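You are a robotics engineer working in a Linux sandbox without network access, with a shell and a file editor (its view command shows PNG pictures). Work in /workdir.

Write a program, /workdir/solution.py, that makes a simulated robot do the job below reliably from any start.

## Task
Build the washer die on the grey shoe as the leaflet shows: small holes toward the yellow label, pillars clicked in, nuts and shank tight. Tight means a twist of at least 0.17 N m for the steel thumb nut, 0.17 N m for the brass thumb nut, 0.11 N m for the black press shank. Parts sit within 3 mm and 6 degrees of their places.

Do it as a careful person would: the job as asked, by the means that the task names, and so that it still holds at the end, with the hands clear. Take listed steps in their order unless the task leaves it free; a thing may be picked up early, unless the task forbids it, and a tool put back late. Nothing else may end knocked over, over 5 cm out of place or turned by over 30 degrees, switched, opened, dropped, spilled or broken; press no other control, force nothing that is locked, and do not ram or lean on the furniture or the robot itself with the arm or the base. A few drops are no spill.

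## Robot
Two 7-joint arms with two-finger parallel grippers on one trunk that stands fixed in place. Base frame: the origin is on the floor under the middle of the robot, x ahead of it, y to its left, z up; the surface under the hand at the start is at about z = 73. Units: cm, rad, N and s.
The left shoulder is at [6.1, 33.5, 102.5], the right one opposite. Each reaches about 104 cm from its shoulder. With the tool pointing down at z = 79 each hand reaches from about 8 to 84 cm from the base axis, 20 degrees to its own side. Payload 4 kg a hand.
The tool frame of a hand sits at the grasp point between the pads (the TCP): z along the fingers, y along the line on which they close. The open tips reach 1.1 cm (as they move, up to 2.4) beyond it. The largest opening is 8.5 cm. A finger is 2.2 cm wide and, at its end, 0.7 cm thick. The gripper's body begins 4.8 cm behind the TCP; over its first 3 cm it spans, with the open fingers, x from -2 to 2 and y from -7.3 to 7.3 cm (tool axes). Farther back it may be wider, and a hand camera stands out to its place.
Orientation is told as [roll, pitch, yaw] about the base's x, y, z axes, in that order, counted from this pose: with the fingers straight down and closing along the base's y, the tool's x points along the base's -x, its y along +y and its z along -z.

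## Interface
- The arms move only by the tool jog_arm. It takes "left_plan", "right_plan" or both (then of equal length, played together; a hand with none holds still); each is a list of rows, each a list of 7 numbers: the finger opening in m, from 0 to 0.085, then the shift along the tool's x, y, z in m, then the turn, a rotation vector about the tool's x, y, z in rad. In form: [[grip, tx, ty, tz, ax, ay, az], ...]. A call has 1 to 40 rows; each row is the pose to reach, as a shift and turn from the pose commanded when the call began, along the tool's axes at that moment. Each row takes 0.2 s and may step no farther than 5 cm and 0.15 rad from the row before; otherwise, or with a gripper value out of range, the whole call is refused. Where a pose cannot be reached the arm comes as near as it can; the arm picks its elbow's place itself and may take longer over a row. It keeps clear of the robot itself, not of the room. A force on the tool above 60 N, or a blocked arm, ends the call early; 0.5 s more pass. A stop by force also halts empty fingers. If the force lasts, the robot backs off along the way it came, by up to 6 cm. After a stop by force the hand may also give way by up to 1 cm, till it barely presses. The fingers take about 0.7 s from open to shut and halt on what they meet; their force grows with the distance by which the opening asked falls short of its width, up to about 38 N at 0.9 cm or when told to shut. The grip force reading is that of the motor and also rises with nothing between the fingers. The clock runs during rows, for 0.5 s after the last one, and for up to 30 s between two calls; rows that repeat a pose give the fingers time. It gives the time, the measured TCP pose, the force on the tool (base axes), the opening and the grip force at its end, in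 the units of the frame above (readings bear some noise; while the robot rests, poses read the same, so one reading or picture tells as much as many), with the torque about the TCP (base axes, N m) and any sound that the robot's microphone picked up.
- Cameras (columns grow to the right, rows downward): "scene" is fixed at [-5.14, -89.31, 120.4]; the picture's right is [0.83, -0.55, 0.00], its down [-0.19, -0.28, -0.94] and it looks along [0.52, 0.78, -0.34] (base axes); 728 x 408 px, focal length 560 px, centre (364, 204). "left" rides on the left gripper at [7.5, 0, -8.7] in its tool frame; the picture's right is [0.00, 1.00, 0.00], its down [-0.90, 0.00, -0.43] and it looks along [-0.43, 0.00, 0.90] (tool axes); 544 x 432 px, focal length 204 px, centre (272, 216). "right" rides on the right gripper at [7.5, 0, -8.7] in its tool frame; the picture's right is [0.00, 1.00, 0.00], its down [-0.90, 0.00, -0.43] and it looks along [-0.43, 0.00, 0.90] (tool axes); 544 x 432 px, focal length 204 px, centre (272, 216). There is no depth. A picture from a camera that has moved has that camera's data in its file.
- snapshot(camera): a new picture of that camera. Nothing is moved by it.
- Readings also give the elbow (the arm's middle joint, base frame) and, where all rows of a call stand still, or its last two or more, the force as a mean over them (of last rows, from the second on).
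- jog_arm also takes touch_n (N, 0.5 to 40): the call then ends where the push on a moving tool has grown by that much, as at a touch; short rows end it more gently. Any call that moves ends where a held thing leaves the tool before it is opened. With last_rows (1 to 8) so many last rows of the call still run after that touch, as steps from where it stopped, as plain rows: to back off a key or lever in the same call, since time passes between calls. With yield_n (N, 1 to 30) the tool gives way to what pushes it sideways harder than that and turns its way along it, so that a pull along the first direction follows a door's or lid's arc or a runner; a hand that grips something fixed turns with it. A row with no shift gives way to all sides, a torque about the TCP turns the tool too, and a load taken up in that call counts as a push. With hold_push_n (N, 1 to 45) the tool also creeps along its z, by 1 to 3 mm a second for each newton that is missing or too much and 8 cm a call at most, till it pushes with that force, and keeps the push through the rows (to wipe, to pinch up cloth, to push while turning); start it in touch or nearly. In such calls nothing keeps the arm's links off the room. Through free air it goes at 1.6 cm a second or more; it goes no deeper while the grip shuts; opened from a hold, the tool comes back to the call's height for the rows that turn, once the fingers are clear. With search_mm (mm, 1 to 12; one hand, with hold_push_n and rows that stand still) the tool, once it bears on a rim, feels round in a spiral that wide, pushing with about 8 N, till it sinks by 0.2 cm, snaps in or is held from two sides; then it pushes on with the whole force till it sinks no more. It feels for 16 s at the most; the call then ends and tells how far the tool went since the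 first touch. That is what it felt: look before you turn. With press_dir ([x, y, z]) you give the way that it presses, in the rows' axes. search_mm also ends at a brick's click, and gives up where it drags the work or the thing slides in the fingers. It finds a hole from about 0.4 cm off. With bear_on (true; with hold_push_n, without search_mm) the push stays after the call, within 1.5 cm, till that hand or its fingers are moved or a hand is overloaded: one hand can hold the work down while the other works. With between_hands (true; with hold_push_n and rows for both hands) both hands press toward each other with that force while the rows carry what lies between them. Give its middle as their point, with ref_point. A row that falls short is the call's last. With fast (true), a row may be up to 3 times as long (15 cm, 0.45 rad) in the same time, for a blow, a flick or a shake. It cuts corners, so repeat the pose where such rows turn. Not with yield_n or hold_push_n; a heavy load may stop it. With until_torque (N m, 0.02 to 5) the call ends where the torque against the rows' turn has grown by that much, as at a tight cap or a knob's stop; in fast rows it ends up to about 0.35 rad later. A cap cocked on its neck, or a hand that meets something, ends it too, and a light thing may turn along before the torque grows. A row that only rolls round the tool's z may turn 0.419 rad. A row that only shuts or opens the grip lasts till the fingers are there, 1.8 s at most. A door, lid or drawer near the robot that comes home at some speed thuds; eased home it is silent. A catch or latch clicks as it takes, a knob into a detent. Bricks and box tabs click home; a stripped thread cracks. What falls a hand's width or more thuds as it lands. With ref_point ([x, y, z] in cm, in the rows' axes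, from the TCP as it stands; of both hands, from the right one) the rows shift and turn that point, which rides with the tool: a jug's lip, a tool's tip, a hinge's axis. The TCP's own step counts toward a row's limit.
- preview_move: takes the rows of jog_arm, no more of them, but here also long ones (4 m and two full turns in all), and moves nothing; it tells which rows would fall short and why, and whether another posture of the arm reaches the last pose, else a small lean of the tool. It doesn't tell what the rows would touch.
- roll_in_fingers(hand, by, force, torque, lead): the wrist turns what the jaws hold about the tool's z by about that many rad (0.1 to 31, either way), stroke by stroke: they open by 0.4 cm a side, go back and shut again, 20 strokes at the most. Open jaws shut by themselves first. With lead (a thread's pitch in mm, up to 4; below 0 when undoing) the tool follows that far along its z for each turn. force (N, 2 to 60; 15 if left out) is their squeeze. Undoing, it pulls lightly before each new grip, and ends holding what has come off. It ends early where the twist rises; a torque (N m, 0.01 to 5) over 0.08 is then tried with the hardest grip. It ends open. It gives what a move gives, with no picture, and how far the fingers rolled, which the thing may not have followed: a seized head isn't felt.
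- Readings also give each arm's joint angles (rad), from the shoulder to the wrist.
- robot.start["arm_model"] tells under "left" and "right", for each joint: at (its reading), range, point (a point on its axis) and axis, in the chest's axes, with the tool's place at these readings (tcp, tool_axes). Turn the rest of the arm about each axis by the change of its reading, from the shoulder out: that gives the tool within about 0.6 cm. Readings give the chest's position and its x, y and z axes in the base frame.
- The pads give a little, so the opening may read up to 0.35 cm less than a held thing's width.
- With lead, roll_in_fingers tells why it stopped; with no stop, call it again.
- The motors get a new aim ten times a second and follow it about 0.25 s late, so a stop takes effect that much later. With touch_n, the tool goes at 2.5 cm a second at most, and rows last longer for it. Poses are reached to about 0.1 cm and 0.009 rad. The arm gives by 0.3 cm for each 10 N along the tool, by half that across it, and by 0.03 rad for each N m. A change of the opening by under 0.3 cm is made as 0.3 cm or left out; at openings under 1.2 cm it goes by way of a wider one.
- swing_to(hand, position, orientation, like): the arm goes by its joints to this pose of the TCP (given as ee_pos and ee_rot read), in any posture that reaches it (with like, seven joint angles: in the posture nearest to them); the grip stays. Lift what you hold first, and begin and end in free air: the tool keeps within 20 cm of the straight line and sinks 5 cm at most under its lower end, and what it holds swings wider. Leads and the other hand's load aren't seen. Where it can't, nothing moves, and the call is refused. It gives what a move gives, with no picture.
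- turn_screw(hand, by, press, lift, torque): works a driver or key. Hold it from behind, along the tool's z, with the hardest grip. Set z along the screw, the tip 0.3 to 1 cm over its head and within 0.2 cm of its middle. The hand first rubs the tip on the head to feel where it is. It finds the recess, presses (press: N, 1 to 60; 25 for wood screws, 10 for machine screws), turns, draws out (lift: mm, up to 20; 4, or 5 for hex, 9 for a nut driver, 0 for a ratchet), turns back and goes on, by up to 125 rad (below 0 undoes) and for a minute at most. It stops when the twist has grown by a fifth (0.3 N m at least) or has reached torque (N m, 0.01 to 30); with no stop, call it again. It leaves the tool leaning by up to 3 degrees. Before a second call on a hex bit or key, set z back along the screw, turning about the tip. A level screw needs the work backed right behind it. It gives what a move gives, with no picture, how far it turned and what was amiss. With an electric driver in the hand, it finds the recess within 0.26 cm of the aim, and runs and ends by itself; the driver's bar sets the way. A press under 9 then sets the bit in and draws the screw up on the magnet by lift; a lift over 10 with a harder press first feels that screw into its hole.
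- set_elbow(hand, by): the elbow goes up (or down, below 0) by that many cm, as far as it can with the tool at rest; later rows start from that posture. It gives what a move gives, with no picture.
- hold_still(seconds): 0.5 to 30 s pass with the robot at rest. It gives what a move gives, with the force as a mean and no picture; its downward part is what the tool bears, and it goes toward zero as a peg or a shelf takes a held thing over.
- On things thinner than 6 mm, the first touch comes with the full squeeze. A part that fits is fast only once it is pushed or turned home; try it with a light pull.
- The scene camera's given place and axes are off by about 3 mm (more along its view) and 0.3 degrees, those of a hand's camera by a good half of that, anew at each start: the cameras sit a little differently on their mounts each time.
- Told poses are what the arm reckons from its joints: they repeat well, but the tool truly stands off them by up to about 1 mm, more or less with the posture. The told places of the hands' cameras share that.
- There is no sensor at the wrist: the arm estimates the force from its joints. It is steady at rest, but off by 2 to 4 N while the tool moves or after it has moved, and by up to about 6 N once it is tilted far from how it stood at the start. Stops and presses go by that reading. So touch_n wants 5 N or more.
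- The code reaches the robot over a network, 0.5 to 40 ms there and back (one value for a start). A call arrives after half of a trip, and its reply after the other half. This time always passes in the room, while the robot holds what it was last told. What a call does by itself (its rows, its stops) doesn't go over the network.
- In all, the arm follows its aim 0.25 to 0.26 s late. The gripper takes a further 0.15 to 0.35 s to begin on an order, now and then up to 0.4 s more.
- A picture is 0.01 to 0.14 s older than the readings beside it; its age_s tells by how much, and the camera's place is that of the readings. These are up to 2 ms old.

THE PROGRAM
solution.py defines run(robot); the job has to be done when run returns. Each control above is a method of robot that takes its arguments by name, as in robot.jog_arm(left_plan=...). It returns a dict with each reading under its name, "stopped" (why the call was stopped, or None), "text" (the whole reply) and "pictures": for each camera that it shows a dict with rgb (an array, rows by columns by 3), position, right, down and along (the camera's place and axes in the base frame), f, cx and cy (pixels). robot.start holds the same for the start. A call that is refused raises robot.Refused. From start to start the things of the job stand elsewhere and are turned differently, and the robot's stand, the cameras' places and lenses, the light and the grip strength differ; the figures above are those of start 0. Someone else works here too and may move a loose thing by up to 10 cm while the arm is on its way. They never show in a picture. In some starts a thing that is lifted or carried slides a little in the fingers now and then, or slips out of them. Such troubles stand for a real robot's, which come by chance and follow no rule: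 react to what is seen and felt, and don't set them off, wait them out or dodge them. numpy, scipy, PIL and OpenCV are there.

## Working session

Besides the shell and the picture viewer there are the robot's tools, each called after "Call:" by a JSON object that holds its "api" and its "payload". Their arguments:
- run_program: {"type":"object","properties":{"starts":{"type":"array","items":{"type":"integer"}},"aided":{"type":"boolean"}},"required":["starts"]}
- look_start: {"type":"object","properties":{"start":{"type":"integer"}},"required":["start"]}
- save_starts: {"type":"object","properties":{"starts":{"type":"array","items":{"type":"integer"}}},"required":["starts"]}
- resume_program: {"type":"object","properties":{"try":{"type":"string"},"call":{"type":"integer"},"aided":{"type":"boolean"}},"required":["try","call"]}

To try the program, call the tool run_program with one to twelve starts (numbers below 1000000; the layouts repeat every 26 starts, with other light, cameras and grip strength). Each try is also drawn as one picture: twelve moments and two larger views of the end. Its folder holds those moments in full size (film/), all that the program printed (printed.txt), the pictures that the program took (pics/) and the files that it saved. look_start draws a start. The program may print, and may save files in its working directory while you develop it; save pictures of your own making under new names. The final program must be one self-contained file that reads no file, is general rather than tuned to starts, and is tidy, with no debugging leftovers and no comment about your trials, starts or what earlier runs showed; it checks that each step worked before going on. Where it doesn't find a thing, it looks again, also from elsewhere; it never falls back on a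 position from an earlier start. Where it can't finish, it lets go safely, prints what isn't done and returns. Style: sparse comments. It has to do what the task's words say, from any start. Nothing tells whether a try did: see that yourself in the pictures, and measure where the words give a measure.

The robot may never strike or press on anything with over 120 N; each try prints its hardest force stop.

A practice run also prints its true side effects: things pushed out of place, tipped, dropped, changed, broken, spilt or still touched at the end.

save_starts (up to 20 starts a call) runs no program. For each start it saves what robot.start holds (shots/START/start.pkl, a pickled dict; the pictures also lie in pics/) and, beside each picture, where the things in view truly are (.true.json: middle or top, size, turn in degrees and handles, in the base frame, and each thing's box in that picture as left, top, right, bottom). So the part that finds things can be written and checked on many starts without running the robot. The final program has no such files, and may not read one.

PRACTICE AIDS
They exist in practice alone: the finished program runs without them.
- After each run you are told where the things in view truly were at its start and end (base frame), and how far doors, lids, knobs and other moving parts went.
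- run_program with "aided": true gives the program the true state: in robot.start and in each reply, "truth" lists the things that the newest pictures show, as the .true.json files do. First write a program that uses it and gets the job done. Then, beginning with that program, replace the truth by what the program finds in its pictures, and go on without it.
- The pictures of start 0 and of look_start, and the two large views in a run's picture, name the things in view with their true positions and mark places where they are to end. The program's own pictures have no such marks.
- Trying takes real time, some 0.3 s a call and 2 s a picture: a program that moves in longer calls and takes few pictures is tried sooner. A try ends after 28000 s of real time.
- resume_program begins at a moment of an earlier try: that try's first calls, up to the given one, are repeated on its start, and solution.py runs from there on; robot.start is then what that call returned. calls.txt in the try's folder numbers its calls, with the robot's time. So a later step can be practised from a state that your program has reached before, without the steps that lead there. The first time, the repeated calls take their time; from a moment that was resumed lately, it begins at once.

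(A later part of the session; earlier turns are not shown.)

Call:
{"api": "run_program", "payload": {"starts": [25,39,41,44,45,46,48,50,26,28,33,34]}}

```text
start 25: the program ran to its end; ended at 2222 s after 796 calls; force stops 0; side effects: none; picture: runs/020_start25/film.png
truly, at the start (base frame, cm): steel die plate middle [52.6, 19.5, 73.6], turned -158.0 degrees; small die ring middle [72.2, -29.3, 74.5], turned 85.0 degrees; large die ring middle [48.7, -45.9, 73.6], turned 60.0 degrees; blue stripper plate middle [47.7, 35.3, 73.5], turned 43.0 degrees; long punch plate middle [76.1, 21.2, 75.1], turned -90.0 degrees; green spacer plate middle [47.8, -12.7, 73.4], turned 46.0 degrees; red top plate middle [67.0, 32.8, 73.6], turned 81.0 degrees; small round punch middle [48.2, 4.0, 75.4], turned -148.0 degrees; large round punch middle [59.0, -34.0, 76.3], turned -47.0 degrees; yellow die spring middle [74.4, -11.8, 74.3], turned 177.0 degrees; brass guide bush middle [57.3, -17.5, 75.9], turned -109.0 degrees; yellow die spring middle [57.7, -28.4, 75.9], turned -101.0 degrees; brass guide bush middle [41.3, -29.1, 75.0], turned -170.0 degrees; steel thumb nut middle [46.3, -22.8, 73.7], turned 26.0 degrees; brass thumb nut middle [70.2, -42.2, 74.2], turned -86.0 degrees; guide pillar middle [76.0, -17.5, 78.9], turned -91.0 degrees
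truly, at the end (base frame, cm): steel die plate middle [62.2, -0.9, 75.8], turned -90.0 degrees; blue stripper plate middle [62.2, -0.9, 76.9], turned -90.0 degrees; long punch plate middle [62.2, -0.9, 81.9], turned -90.0 degrees; green spacer plate middle [62.2, -0.9, 81.4], turned -90.0 degrees; red top plate middle [62.2, -0.9, 82.4], turned 90.0 degrees; brass guide bush middle [62.2, -9.0, 81.2], turned -35.0 degrees; yellow die spring middle [62.2, -8.9, 77.2], turned -118.0 degrees; brass guide bush middle [62.2, 7.1, 81.2], turned 115.0 degrees; brass thumb nut middle [62.2, -4.9, 83.7], turned 112.0 degrees; guide pillar middle [62.2, 7.0, 78.6], turned 14.0 degrees; brass thumb nut middle [62.2, 3.1, 83.7], turned -71.0 degrees; guide pillar middle [62.2, -9.0, 78.6], turned 89.0 degrees; black press shank middle [62.2, -0.9, 84.6], turned -99.0 degrees; orange washer pack middle [52.0, -78.5, 74.8], turned 0.0 degrees
The die is built.

start 39: the program ran to its end; ended at 3483 s after 1341 calls; force stops 0; side effects: none; picture: runs/020_start39/film.png
truly, at the start (base frame, cm): steel die plate middle [46.6, 17.1, 73.6], turned 103.0 degrees; small die ring middle [44.3, 6.4, 73.6], turned 135.0 degrees; large die ring middle [47.3, -6.5, 73.6], turned 177.0 degrees; blue stripper plate middle [46.7, 37.8, 73.5], turned 121.0 degrees; long punch plate middle [77.3, 40.2, 75.1], turned 0.0 degrees; green spacer plate middle [69.3, 9.7, 73.4], turned 98.0 degrees; red top plate middle [59.3, 39.3, 73.6], turned -105.0 degrees; small round punch middle [45.7, -21.1, 75.4], turned -19.0 degrees; large round punch middle [85.2, -13.7, 75.4], turned 40.0 degrees; yellow die spring middle [71.2, 14.3, 75.8], turned -98.0 degrees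; brass guide bush middle [63.2, 8.6, 75.0], turned 15.0 degrees; yellow die spring middle [57.7, -5.0, 75.0], turned -27.0 degrees; brass guide bush middle [40.4, 1.8, 75.0], turned 177.0 degrees; steel thumb nut middle [44.0, -13.6, 73.7], turned 158.0 degrees; brass thumb nut middle [58.8, -17.4, 74.6], turned -15.0 degrees; guide pillar middle [71.3, -12.0, 78.9], turned -91.0 degrees
truly, at the end (base frame, cm): steel die plate middle [57.2, 9.0, 75.8], turned -90.0 degrees; blue stripper plate middle [57.2, 9.1, 76.9], turned -90.0 degrees; long punch plate middle [57.2, 9.0, 81.9], turned -90.0 degrees; red top plate middle [57.2, 9.0, 82.4], turned -90.0 degrees; brass guide bush middle [57.2, 17.0, 81.2], turned 45.0 degrees; yellow die spring middle [57.2, 1.1, 77.2], turned -177.0 degrees; brass guide bush middle [57.2, 1.0, 81.2], turned -3.0 degrees; brass thumb nut middle [57.2, 5.0, 83.7], turned -163.0 degrees; guide pillar middle [57.2, 17.0, 78.6], turned -151.0 degrees; brass thumb nut middle [57.2, 13.0, 83.7], turned 112.0 degrees; guide pillar middle [57.2, 1.0, 78.6], turned -16.0 degrees; black press shank middle [57.2, 9.0, 84.6], turned -6.0 degrees; orange washer pack middle [47.0, -68.5, 74.8], turned 0.0 degrees; green anchor pack middle [41.0, -76.5, 74.8], turned 3.0 degrees; yellow nut pack middle [53.5, -76.5, 74.8], turned -3.0 degrees
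The die is built.

start 41: the program ran to its end; ended at 2583 s after 948 calls; force stops 0; side effects: none; picture: runs/020_start41/film.png
truly, at the start (base frame, cm): steel die plate middle [38.1, 12.9, 73.6], turned 172.0 degrees; small die ring middle [46.1, 3.8, 73.6], turned -117.0 degrees; large die ring middle [60.7, -33.4, 73.6], turned -86.0 degrees; blue stripper plate middle [43.4, 23.2, 73.5], turned 3.0 degrees; long punch plate middle [71.8, 38.5, 75.1], turned -89.0 degrees; green spacer plate middle [67.7, 16.8, 73.4], turned 74.0 degrees; red top plate middle [44.9, 36.8, 73.6], turned -170.0 degrees; small round punch middle [83.1, -5.6, 75.4], turned -136.0 degrees; large round punch middle [52.8, -17.7, 76.3], turned -118.0 degrees; yellow die spring middle [37.8, 0.5, 75.0], turned 62.0 degrees; brass guide bush middle [71.0, 4.7, 75.0], turned -145.0 degrees; yellow die spring middle [65.6, -22.9, 75.9], turned 112.0 degrees; brass guide bush middle [32.2, -19.5, 75.0], turned -3.0 degrees; steel thumb nut middle [46.5, -13.1, 73.7], turned 118.0 degrees; brass thumb nut middle [67.8, 18.4, 74.5], turned 51.0 degrees; guide pillar middle [70.0, -5.0, 78.9], turned -90.0 degrees
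truly, at the end (base frame, cm): steel die plate middle [57.2, 14.1, 75.8], turned -90.0 degrees; blue stripper plate middle [57.2, 14.0, 76.9], turned -90.0 degrees; long punch plate middle [57.2, 14.0, 81.9], turned -91.0 degrees; green spacer plate middle [57.2, 13.9, 81.4], turned -91.0 degrees; red top plate middle [57.2, 13.9, 82.4], turned -91.0 degrees; yellow die spring middle [57.2, 6.1, 77.2], turned -179.0 degrees; brass guide bush middle [57.2, 6.0, 81.2], turned 128.0 degrees; yellow die spring middle [57.2, 22.0, 77.2], turned -83.0 degrees; brass guide bush middle [57.2, 22.0, 81.2], turned -165.0 degrees; steel thumb nut middle [57.2, 18.0, 78.1], turned -98.0 degrees; brass thumb nut middle [57.2, 10.0, 83.7], turned -4.0 degrees; guide pillar middle [57.2, 22.0, 78.6], turned 119.0 degrees; brass thumb nut middle [57.2, 17.9, 83.7], turned 0.0 degrees; guide pillar middle [57.2, 6.0, 78.6], turned -120.0 degrees; black press shank middle [57.2, 13.9, 84.6], turned 102.0 degrees; orange washer pack middle [47.0, -63.5, 74.8], turned 0.0 degrees
The die is built.

start 44: the program ran to its end; ended at 1718 s after 652 calls; force stops 0; side effects: none; picture: runs/020_start44/film.png
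truly, at the start (base frame, cm): steel die plate middle [53.2, 33.3, 73.6], turned -83.0 degrees; small die ring middle [55.7, -21.9, 74.5], turned -71.0 degrees; large die ring middle [89.9, -20.5, 73.6], turned -31.0 degrees; blue stripper plate middle [52.4, 53.1, 73.5], turned -85.0 degrees; long punch plate middle [67.7, 39.0, 75.1], turned 79.0 degrees; green spacer plate middle [68.2, 8.7, 73.4], turned -16.0 degrees; red top plate middle [36.2, 32.0, 73.6], turned -88.0 degrees; small round punch middle [59.8, -27.0, 76.3], turned -124.0 degrees; large round punch middle [70.1, 7.5, 76.2], turned 67.0 degrees; yellow die spring middle [70.0, -36.0, 75.0], turned -140.0 degrees; brass guide bush middle [37.5, -12.3, 75.0], turned -11.0 degrees; yellow die spring middle [45.6, -2.5, 75.0], turned 176.0 degrees; brass guide bush middle [50.6, -7.5, 75.9], turned -163.0 degrees; steel thumb nut middle [46.7, 2.5, 73.7], turned 170.0 degrees; brass thumb nut middle [52.0, -29.8, 74.2], turned 136.0 degrees; guide pillar middle [70.0, -5.0, 78.9], turned -90.0 degrees
truly, at the end (base frame, cm): steel die plate middle [57.2, 14.0, 75.8], turned -90.0 degrees; small die ring middle [55.9, 13.9, 75.8], turned -117.0 degrees; large die ring middle [58.1, 14.0, 75.8], turned 33.0 degrees; blue stripper plate middle [57.2, 14.0, 76.9], turned -90.0 degrees; long punch plate middle [67.7, 39.0, 75.1], turned 79.0 degrees; green spacer plate middle [68.2, 8.7, 73.4], turned -16.0 degrees; red top plate middle [36.2, 32.0, 73.6], turned -88.0 degrees; small round punch middle [59.8, -27.0, 76.3], turned -124.0 degrees; large round punch middle [70.1, 7.5, 76.2], turned 67.0 degrees; yellow die spring middle [70.0, -36.0, 75.0], turned -140.0 degrees; brass guide bush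 middle [37.5, -12.3, 75.0], turned -11.0 degrees; yellow die spring middle [45.6, -2.5, 75.0], turned 176.0 degrees; brass guide bush middle [50.6, -7.5, 75.9], turned -163.0 degrees; steel thumb nut middle [57.2, 18.0, 78.1], turned 109.0 degrees; brass thumb nut middle [52.0, -29.8, 74.2], turned 136.0 degrees; guide pillar middle [70.0, -5.0, 78.9], turned -90.0 degrees
Stopped: the steel thumb nut went wrong too often
Not done: steel thumb nut, guide pillar, guide pillar, die spring, die spring, guide bush, guide bush, punch plate, large punch, small punch, spacer plate, top plate, brass thumb nut, brass thumb nut, press shank

start 45: the program ran to its end; ended at 2789 s after 1077 calls; force stops 0; side effects: none; picture: runs/020_start45/film.png
truly, at the start (base frame, cm): steel die plate middle [48.5, 40.0, 73.6], turned 150.0 degrees; small die ring middle [77.1, 10.3, 73.6], turned 67.0 degrees; large die ring middle [68.8, -9.1, 74.5], turned 176.0 degrees; blue stripper plate middle [48.9, 51.3, 73.5], turned -166.0 degrees; long punch plate middle [76.9, 42.0, 75.1], turned -94.0 degrees; green spacer plate middle [53.2, 19.6, 73.4], turned -176.0 degrees; red top plate middle [67.3, 44.7, 73.6], turned 90.0 degrees; small round punch middle [45.7, -0.2, 75.4], turned 93.0 degrees; large round punch middle [46.2, 7.7, 75.4], turned -80.0 degrees; yellow die spring middle [85.7, -8.9, 75.0], turned 90.0 degrees; brass guide bush middle [53.9, 2.1, 75.0], turned -100.0 degrees; yellow die spring middle [67.6, -2.6, 75.2], turned 179.0 degrees; brass guide bush middle [61.8, -27.8, 75.9], turned 9.0 degrees; steel thumb nut middle [88.4, -26.6, 73.7], turned 147.0 degrees; brass thumb nut middle [67.1, -36.7, 73.7], turned 88.0 degrees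; guide pillar middle [80.0, -5.0, 78.9], turned -90.0 degrees
truly, at the end (base frame, cm): steel die plate middle [67.2, 14.0, 75.8], turned -90.0 degrees; blue stripper plate middle [67.2, 14.0, 76.9], turned -90.0 degrees; long punch plate middle [67.3, 14.0, 81.9], turned -90.0 degrees; green spacer plate middle [67.2, 13.9, 81.4], turned -90.0 degrees; red top plate middle [67.2, 14.0, 82.4], turned -90.0 degrees; brass guide bush middle [67.2, 22.0, 81.2], turned -10.0 degrees; brass guide bush middle [67.2, 6.0, 81.2], turned -96.0 degrees; brass thumb nut middle [67.3, 18.0, 83.7], turned -106.0 degrees; guide pillar middle [67.2, 6.0, 78.6], turned 0.0 degrees; brass thumb nut middle [67.3, 10.0, 83.7], turned 131.0 degrees; guide pillar middle [67.2, 22.0, 78.6], turned -45.0 degrees; black press shank middle [67.2, 14.0, 84.6], turned 52.0 degrees; orange washer pack middle [57.0, -63.5, 74.8], turned 0.0 degrees; green anchor pack middle [51.0, -71.5, 74.8], turned 3.0 degrees
The die is built.

start 46: the program ran to its end; ended at 2345 s after 848 calls; force stops 0; side effects: none; picture: runs/020_start46/film.png
truly, at the start (base frame, cm): steel die plate middle [44.1, 19.1, 73.6], turned 108.0 degrees; small die ring middle [65.0, -13.9, 73.8], turned 180.0 degrees; large die ring middle [44.0, -6.7, 73.6], turned 119.0 degrees; blue stripper plate middle [53.9, 33.5, 73.5], turned 89.0 degrees; long punch plate middle [76.1, 28.4, 75.1], turned -93.0 degrees; green spacer plate middle [73.8, 0.7, 73.4], turned -51.0 degrees; red top plate middle [65.3, 27.2, 73.6], turned -72.0 degrees; small round punch middle [43.4, -14.1, 75.4], turned 3.0 degrees; large round punch middle [67.0, -39.6, 76.3], turned -121.0 degrees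; yellow die spring middle [50.6, -1.3, 75.0], turned 152.0 degrees; brass guide bush middle [70.6, -26.8, 75.9], turned 180.0 degrees; yellow die spring middle [52.7, 11.1, 75.0], turned -151.0 degrees; brass guide bush middle [55.7, -11.0, 75.0], turned 60.0 degrees; steel thumb nut middle [69.7, 11.7, 73.7], turned 139.0 degrees; brass thumb nut middle [42.7, -27.5, 73.7], turned 56.0 degrees; guide pillar middle [74.5, -17.9, 78.9], turned -89.0 degrees
truly, at the end (base frame, cm): steel die plate middle [62.2, 4.0, 75.8], turned -90.0 degrees; blue stripper plate middle [62.2, 4.0, 76.9], turned -90.0 degrees; long punch plate middle [62.2, 4.0, 81.9], turned -91.0 degrees; green spacer plate middle [62.2, 4.0, 81.4], turned -91.0 degrees; red top plate middle [62.2, 4.0, 82.4], turned -91.0 degrees; small round punch middle [60.8, 4.1, 79.3], turned -167.0 degrees; yellow die spring middle [62.2, 12.0, 77.2], turned 32.0 degrees; brass guide bush middle [62.2, -4.0, 81.2], turned -132.0 degrees; yellow die spring middle [62.2, -4.0, 77.2], turned -61.0 degrees; brass guide bush middle [62.2, 12.0, 81.2], turned 91.0 degrees; steel thumb nut middle [62.2, 0.0, 78.1], turned 107.0 degrees; brass thumb nut middle [62.1, 0.0, 83.7], turned -125.0 degrees; guide pillar middle [62.2, -4.0, 78.6], turned -29.0 degrees; steel thumb nut middle [62.2, 8.0, 78.1], turned 12.0 degrees; brass thumb nut middle [62.2, 8.0, 83.7], turned 133.0 degrees; guide pillar middle [62.2, 12.0, 78.6], turned -134.0 degrees
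The die is built.

start 48: the program ran to its end; ended at 2440 s after 886 calls; force stops 0; side effects: none; picture: runs/020_start48/film.png
truly, at the start (base frame, cm): steel die plate middle [34.0, 18.8, 73.6], turned -65.0 degrees; small die ring middle [54.9, -43.9, 73.6], turned 3.0 degrees; large die ring middle [44.2, -40.4, 73.6], turned 150.0 degrees; blue stripper plate middle [59.5, 55.5, 73.5], turned -20.0 degrees; long punch plate middle [38.7, 37.6, 75.1], turned 130.0 degrees; green spacer plate middle [45.2, 16.9, 73.4], turned -103.0 degrees; red top plate middle [63.5, 33.5, 73.6], turned -73.0 degrees; small round punch middle [76.9, -18.4, 75.4], turned -101.0 degrees; large round punch middle [84.8, -28.2, 75.4], turned 58.0 degrees; yellow die spring middle [76.1, -35.1, 75.0], turned 46.0 degrees; brass guide bush middle [62.2, -41.3, 75.0], turned 140.0 degrees; yellow die spring middle [65.0, -25.9, 75.9], turned -49.0 degrees; brass guide bush middle [48.6, -3.7, 74.3], turned 39.0 degrees; steel thumb nut middle [46.5, 19.2, 74.5], turned 49.0 degrees; brass thumb nut middle [46.1, -20.9, 73.7], turned 17.0 degrees; guide pillar middle [70.0, -10.0, 78.9], turned -90.0 degrees
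truly, at the end (base frame, cm): steel die plate middle [57.2, 9.0, 75.8], turned -90.0 degrees; blue stripper plate middle [57.2, 9.0, 76.9], turned -90.0 degrees; long punch plate middle [57.2, 9.0, 81.9], turned -90.0 degrees; green spacer plate middle [57.2, 9.0, 81.4], turned -90.0 degrees; red top plate middle [57.2, 9.0, 82.4], turned -90.0 degrees; yellow die spring middle [57.2, 17.0, 77.2], turned 74.0 degrees; brass guide bush middle [57.2, 1.0, 81.2], turned -162.0 degrees; brass guide bush middle [57.2, 17.0, 81.2], turned 105.0 degrees; brass thumb nut middle [57.2, 5.0, 83.7], turned 102.0 degrees; guide pillar middle [57.2, 17.0, 78.6], turned 176.0 degrees; brass thumb nut middle [57.2, 13.0, 83.7], turned -7.0 degrees; guide pillar middle [57.2, 1.0, 78.6], turned 120.0 degrees; black press shank middle [57.2, 9.0, 84.6], turned 46.0 degrees; orange washer pack middle [47.0, -68.5, 74.8], turned 0.0 degrees; green anchor pack middle [41.0, -76.5, 74.8], turned 3.0 degrees; yellow nut pack middle [53.5, -76.5, 74.8], turned -3.0 degrees
The die is built.

start 50: the program ran to its end; ended at 2652 s after 1009 calls; force stops 0; side effects: none; picture: runs/020_start50/film.png
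truly, at the start (base frame, cm): steel die plate middle [49.4, 16.4, 73.6], turned -97.0 degrees; small die ring middle [61.9, -31.1, 73.6], turned 88.0 degrees; large die ring middle [81.0, -23.5, 73.6], turned -86.0 degrees; blue stripper plate middle [52.4, 35.0, 73.5], turned 130.0 degrees; long punch plate middle [74.4, 36.4, 75.1], turned -91.0 degrees; green spacer plate middle [77.0, 19.0, 73.4], turned -91.0 degrees; red top plate middle [66.6, 44.1, 73.6], turned 90.0 degrees; small round punch middle [43.4, -10.7, 75.4], turned -12.0 degrees; large round punch middle [59.2, 0.5, 74.1], turned -177.0 degrees; yellow die spring middle [86.7, -13.3, 75.0], turned -141.0 degrees; brass guide bush middle [42.3, 0.7, 75.0], turned 89.0 degrees; yellow die spring middle [74.6, 5.6, 75.0], turned 21.0 degrees; brass guide bush middle [71.1, -33.3, 75.0], turned -1.0 degrees; steel thumb nut middle [70.6, 16.8, 73.7], turned -121.0 degrees; brass thumb nut middle [83.8, -8.1, 73.7], turned -2.0 degrees; guide pillar middle [75.0, -5.0, 78.9], turned -90.0 degrees
truly, at the end (base frame, cm): steel die plate middle [62.2, 14.0, 75.8], turned -90.0 degrees; blue stripper plate middle [62.2, 14.0, 76.9], turned -90.0 degrees; long punch plate middle [62.3, 14.0, 81.9], turned -90.0 degrees; green spacer plate middle [62.3, 13.9, 81.4], turned -90.0 degrees; red top plate middle [62.3, 13.9, 82.4], turned 90.0 degrees; small round punch middle [60.9, 14.0, 79.3], turned -146.0 degrees; yellow die spring middle [62.2, 22.1, 77.2], turned -82.0 degrees; brass guide bush middle [62.2, 6.0, 81.2], turned 179.0 degrees; yellow die spring middle [62.2, 6.1, 77.2], turned -68.0 degrees; brass guide bush middle [62.2, 22.0, 81.2], turned -15.0 degrees; steel thumb nut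 middle [62.2, 10.0, 78.1], turned -180.0 degrees; brass thumb nut middle [62.3, 18.0, 83.7], turned 179.0 degrees; guide pillar middle [62.2, 22.0, 78.6], turned -150.0 degrees; steel thumb nut middle [62.2, 18.0, 78.1], turned -158.0 degrees; brass thumb nut middle [62.2, 10.0, 83.7], turned 99.0 degrees; guide pillar middle [62.2, 6.0, 78.6], turned -30.0 degrees
The die is built.

start 26: the program ran to its end; ended at 2320 s after 855 calls; force stops 0; side effects: none; picture: runs/020_start26/film.png
truly, at the start (base frame, cm): steel die plate middle [31.6, 13.8, 73.6], turned 159.0 degrees; small die ring middle [70.1, -50.4, 73.6], turned 115.0 degrees; large die ring middle [65.6, -41.0, 74.5], turned 171.0 degrees; blue stripper plate middle [56.4, 26.7, 73.5], turned 85.0 degrees; long punch plate middle [68.7, 28.4, 75.1], turned -93.0 degrees; green spacer plate middle [43.4, -14.4, 73.4], turned 126.0 degrees; red top plate middle [45.4, 30.7, 73.6], turned -88.0 degrees; small round punch middle [59.1, -48.3, 75.4], turned -27.0 degrees; large round punch middle [38.2, -24.4, 75.4], turned 0.0 degrees; yellow die spring middle [42.5, -1.2, 75.0], turned 169.0 degrees; brass guide bush middle [43.5, -39.9, 75.0], turned 110.0 degrees; yellow die spring middle [66.8, -13.2, 75.0], turned 2.0 degrees; brass guide bush middle [31.1, -24.5, 75.0], turned 78.0 degrees; steel thumb nut middle [51.9, -19.2, 74.6], turned 58.0 degrees; brass thumb nut middle [70.7, -5.0, 73.7], turned 90.0 degrees; guide pillar middle [70.0, -20.0, 78.9], turned -90.0 degrees
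truly, at the end (base frame, cm): steel die plate middle [57.2, -1.0, 75.8], turned -90.0 degrees; blue stripper plate middle [57.2, -1.0, 76.9], turned -90.0 degrees; long punch plate middle [57.2, -0.9, 81.9], turned -90.0 degrees; green spacer plate middle [57.1, -0.9, 81.4], turned -90.0 degrees; red top plate middle [57.2, -0.9, 82.4], turned 90.0 degrees; small round punch middle [55.8, -1.0, 79.3], turned 124.0 degrees; large round punch middle [58.1, -1.0, 79.3], turned -93.0 degrees; yellow die spring middle [57.3, 7.0, 77.2], turned -71.0 degrees; brass guide bush middle [57.2, 7.0, 81.2], turned 124.0 degrees; yellow die spring middle [57.2, -8.9, 77.2], turned -118.0 degrees; brass guide bush middle [57.2, -9.0, 81.2], turned 33.0 degrees; brass thumb nut middle [57.2, -4.9, 83.7], turned 18.0 degrees; guide pillar middle [57.2, -9.0, 78.6], turned -15.0 degrees; steel thumb nut middle [57.2, -5.0, 78.1], turned -153.0 degrees; brass thumb nut middle [57.2, 3.1, 83.7], turned 108.0 degrees; guide pillar middle [57.2, 7.0, 78.6], turned 30.0 degrees
The die is built.

start 28: the program ran to its end; ended at 2291 s after 798 calls; force stops 0; side effects: none; picture: runs/020_start28/film.png
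truly, at the start (base frame, cm): steel die plate middle [50.5, 42.9, 73.6], turned 3.0 degrees; small die ring middle [59.1, -23.6, 74.5], turned 101.0 degrees; large die ring middle [51.1, -14.5, 74.5], turned -165.0 degrees; blue stripper plate middle [42.5, 31.1, 73.5], turned 147.0 degrees; long punch plate middle [71.2, 42.4, 75.1], turned -87.0 degrees; green spacer plate middle [69.1, 15.9, 73.4], turned 68.0 degrees; red top plate middle [63.5, 39.7, 73.6], turned -90.0 degrees; small round punch middle [68.4, 24.3, 75.4], turned 154.0 degrees; large round punch middle [58.6, -36.6, 75.4], turned 157.0 degrees; yellow die spring middle [54.7, 2.0, 75.0], turned -45.0 degrees; brass guide bush middle [34.8, -17.4, 75.0], turned -171.0 degrees; yellow die spring middle [69.2, 5.6, 75.0], turned 8.0 degrees; brass guide bush middle [53.1, -27.5, 75.9], turned -78.0 degrees; steel thumb nut middle [63.3, -19.7, 74.6], turned 154.0 degrees; brass thumb nut middle [31.3, -3.8, 73.7], turned 146.0 degrees; guide pillar middle [70.2, -6.9, 78.9], turned -90.0 degrees
truly, at the end (base frame, cm): steel die plate middle [57.2, 14.0, 75.8], turned -90.0 degrees; blue stripper plate middle [57.2, 14.0, 76.9], turned -90.0 degrees; long punch plate middle [57.2, 14.0, 81.9], turned -90.0 degrees; green spacer plate middle [57.2, 14.0, 81.4], turned -90.0 degrees; red top plate middle [57.2, 14.0, 82.4], turned -90.0 degrees; yellow die spring middle [57.2, 22.0, 77.2], turned -120.0 degrees; brass guide bush middle [57.2, 6.0, 81.2], turned 173.0 degrees; yellow die spring middle [57.2, 6.0, 77.2], turned -7.0 degrees; brass guide bush middle [57.2, 22.0, 81.2], turned 165.0 degrees; brass thumb nut middle [57.2, 10.0, 83.7], turned 149.0 degrees; guide pillar middle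 [57.2, 22.0, 78.6], turned 135.0 degrees; brass thumb nut middle [57.2, 18.0, 83.7], turned -42.0 degrees; guide pillar middle [57.2, 6.0, 78.6], turned -119.0 degrees; black press shank middle [57.2, 14.0, 84.6], turned 144.0 degrees; orange washer pack middle [47.0, -63.5, 74.8], turned 0.0 degrees; green anchor pack middle [41.0, -71.5, 74.8], turned 3.0 degrees
The die is built.

start 33: the program ran to its end; ended at 2754 s after 995 calls; force stops 0; side effects: none; picture: runs/020_start33/film.png
truly, at the start (base frame, cm): steel die plate middle [53.3, 30.0, 73.6], turned -95.0 degrees; small die ring middle [80.7, 11.2, 73.6], turned 80.0 degrees; large die ring middle [63.3, -3.3, 74.2], turned 71.0 degrees; blue stripper plate middle [48.5, 44.4, 73.5], turned 85.0 degrees; long punch plate middle [75.7, 37.3, 75.1], turned -96.0 degrees; green spacer plate middle [74.0, 15.0, 73.4], turned 73.0 degrees; red top plate middle [63.6, 37.3, 73.6], turned -98.0 degrees; small round punch middle [39.8, -22.8, 75.4], turned 177.0 degrees; large round punch middle [81.1, -21.4, 75.4], turned 32.0 degrees; yellow die spring middle [88.8, -22.4, 75.0], turned -172.0 degrees; brass guide bush middle [71.3, -37.1, 75.0], turned 144.0 degrees; yellow die spring middle [50.5, 12.3, 75.0], turned -6.0 degrees; brass guide bush middle [35.0, -13.9, 75.0], turned 154.0 degrees; steel thumb nut middle [37.9, 0.2, 73.7], turned 160.0 degrees; brass thumb nut middle [52.5, -6.8, 73.7], turned -56.0 degrees; guide pillar middle [75.0, -10.0, 78.9], turned -90.0 degrees
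truly, at the end (base frame, cm): steel die plate middle [62.2, 9.0, 75.8], turned -90.0 degrees; blue stripper plate middle [62.2, 9.0, 76.9], turned -90.0 degrees; long punch plate middle [62.3, 9.0, 81.9], turned -90.0 degrees; green spacer plate middle [62.3, 8.9, 81.4], turned -90.0 degrees; red top plate middle [62.2, 9.0, 82.4], turned 90.0 degrees; yellow die spring middle [62.2, 1.0, 77.2], turned 142.0 degrees; brass guide bush middle [62.2, 1.0, 81.2], turned 173.0 degrees; yellow die spring middle [62.2, 17.0, 77.2], turned 100.0 degrees; brass guide bush middle [62.2, 17.0, 81.2], turned 94.0 degrees; brass thumb nut middle [62.2, 5.0, 83.7], turned 94.0 degrees; guide pillar middle [62.2, 1.0, 78.6], turned 0.0 degrees; brass thumb nut middle [62.3, 13.0, 83.7], turned -16.0 degrees; guide pillar middle [62.2, 17.0, 78.6], turned -177.0 degrees; black press shank middle [62.2, 9.0, 84.6], turned -13.0 degrees; orange washer pack middle [52.0, -68.5, 74.8], turned 0.0 degrees; green anchor pack middle [46.0, -76.5, 74.8], turned 3.0 degrees
The die is built.

start 34: the program ran to its end; ended at 2366 s after 842 calls; force stops 0; side effects: none; picture: runs/020_start34/film.png
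truly, at the start (base frame, cm): steel die plate middle [46.0, -2.3, 73.6], turned -173.0 degrees; small die ring middle [83.8, -42.8, 73.6], turned -132.0 degrees; large die ring middle [95.5, -34.1, 73.6], turned -118.0 degrees; blue stripper plate middle [52.8, 26.9, 73.5], turned 149.0 degrees; long punch plate middle [76.4, 24.7, 75.1], turned -90.0 degrees; green spacer plate middle [49.2, 14.8, 73.4], turned 94.0 degrees; red top plate middle [68.1, 25.8, 73.6], turned -88.0 degrees; small round punch middle [56.0, 2.6, 75.4], turned 12.0 degrees; large round punch middle [88.0, -32.2, 75.4], turned 9.0 degrees; yellow die spring middle [72.1, -5.5, 75.0], turned -27.0 degrees; brass guide bush middle [68.3, -48.4, 75.0], turned -2.0 degrees; yellow die spring middle [73.5, -12.6, 75.0], turned -140.0 degrees; brass guide bush middle [74.4, -46.1, 75.0], turned 179.0 degrees; steel thumb nut middle [61.5, -30.5, 74.6], turned 125.0 degrees; brass thumb nut middle [61.8, -53.1, 73.7], turned 26.0 degrees; guide pillar middle [75.0, -20.0, 78.9], turned -90.0 degrees
truly, at the end (base frame, cm): steel die plate middle [62.2, -0.9, 75.8], turned -90.0 degrees; blue stripper plate middle [62.2, -1.0, 76.9], turned -90.0 degrees; long punch plate middle [62.3, -0.9, 81.9], turned -90.0 degrees; green spacer plate middle [62.3, -0.9, 81.4], turned -90.0 degrees; red top plate middle [62.3, -0.9, 82.4], turned 90.0 degrees; large round punch middle [63.1, -0.9, 79.3], turned -156.0 degrees; yellow die spring middle [62.2, -8.9, 77.2], turned -57.0 degrees; brass guide bush middle [62.2, -9.0, 81.2], turned -76.0 degrees; brass guide bush middle [62.2, 7.0, 81.2], turned -15.0 degrees; brass thumb nut middle [62.3, -4.9, 83.7], turned 112.0 degrees; guide pillar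 middle [62.2, 7.0, 78.6], turned -60.0 degrees; brass thumb nut middle [62.3, 3.1, 83.7], turned -156.0 degrees; guide pillar middle [62.2, -9.0, 78.6], turned 0.0 degrees; black press shank middle [62.3, -0.9, 84.6], turned 5.0 degrees; orange washer pack middle [52.0, -78.5, 74.8], turned 0.0 degrees
The die is built.
```

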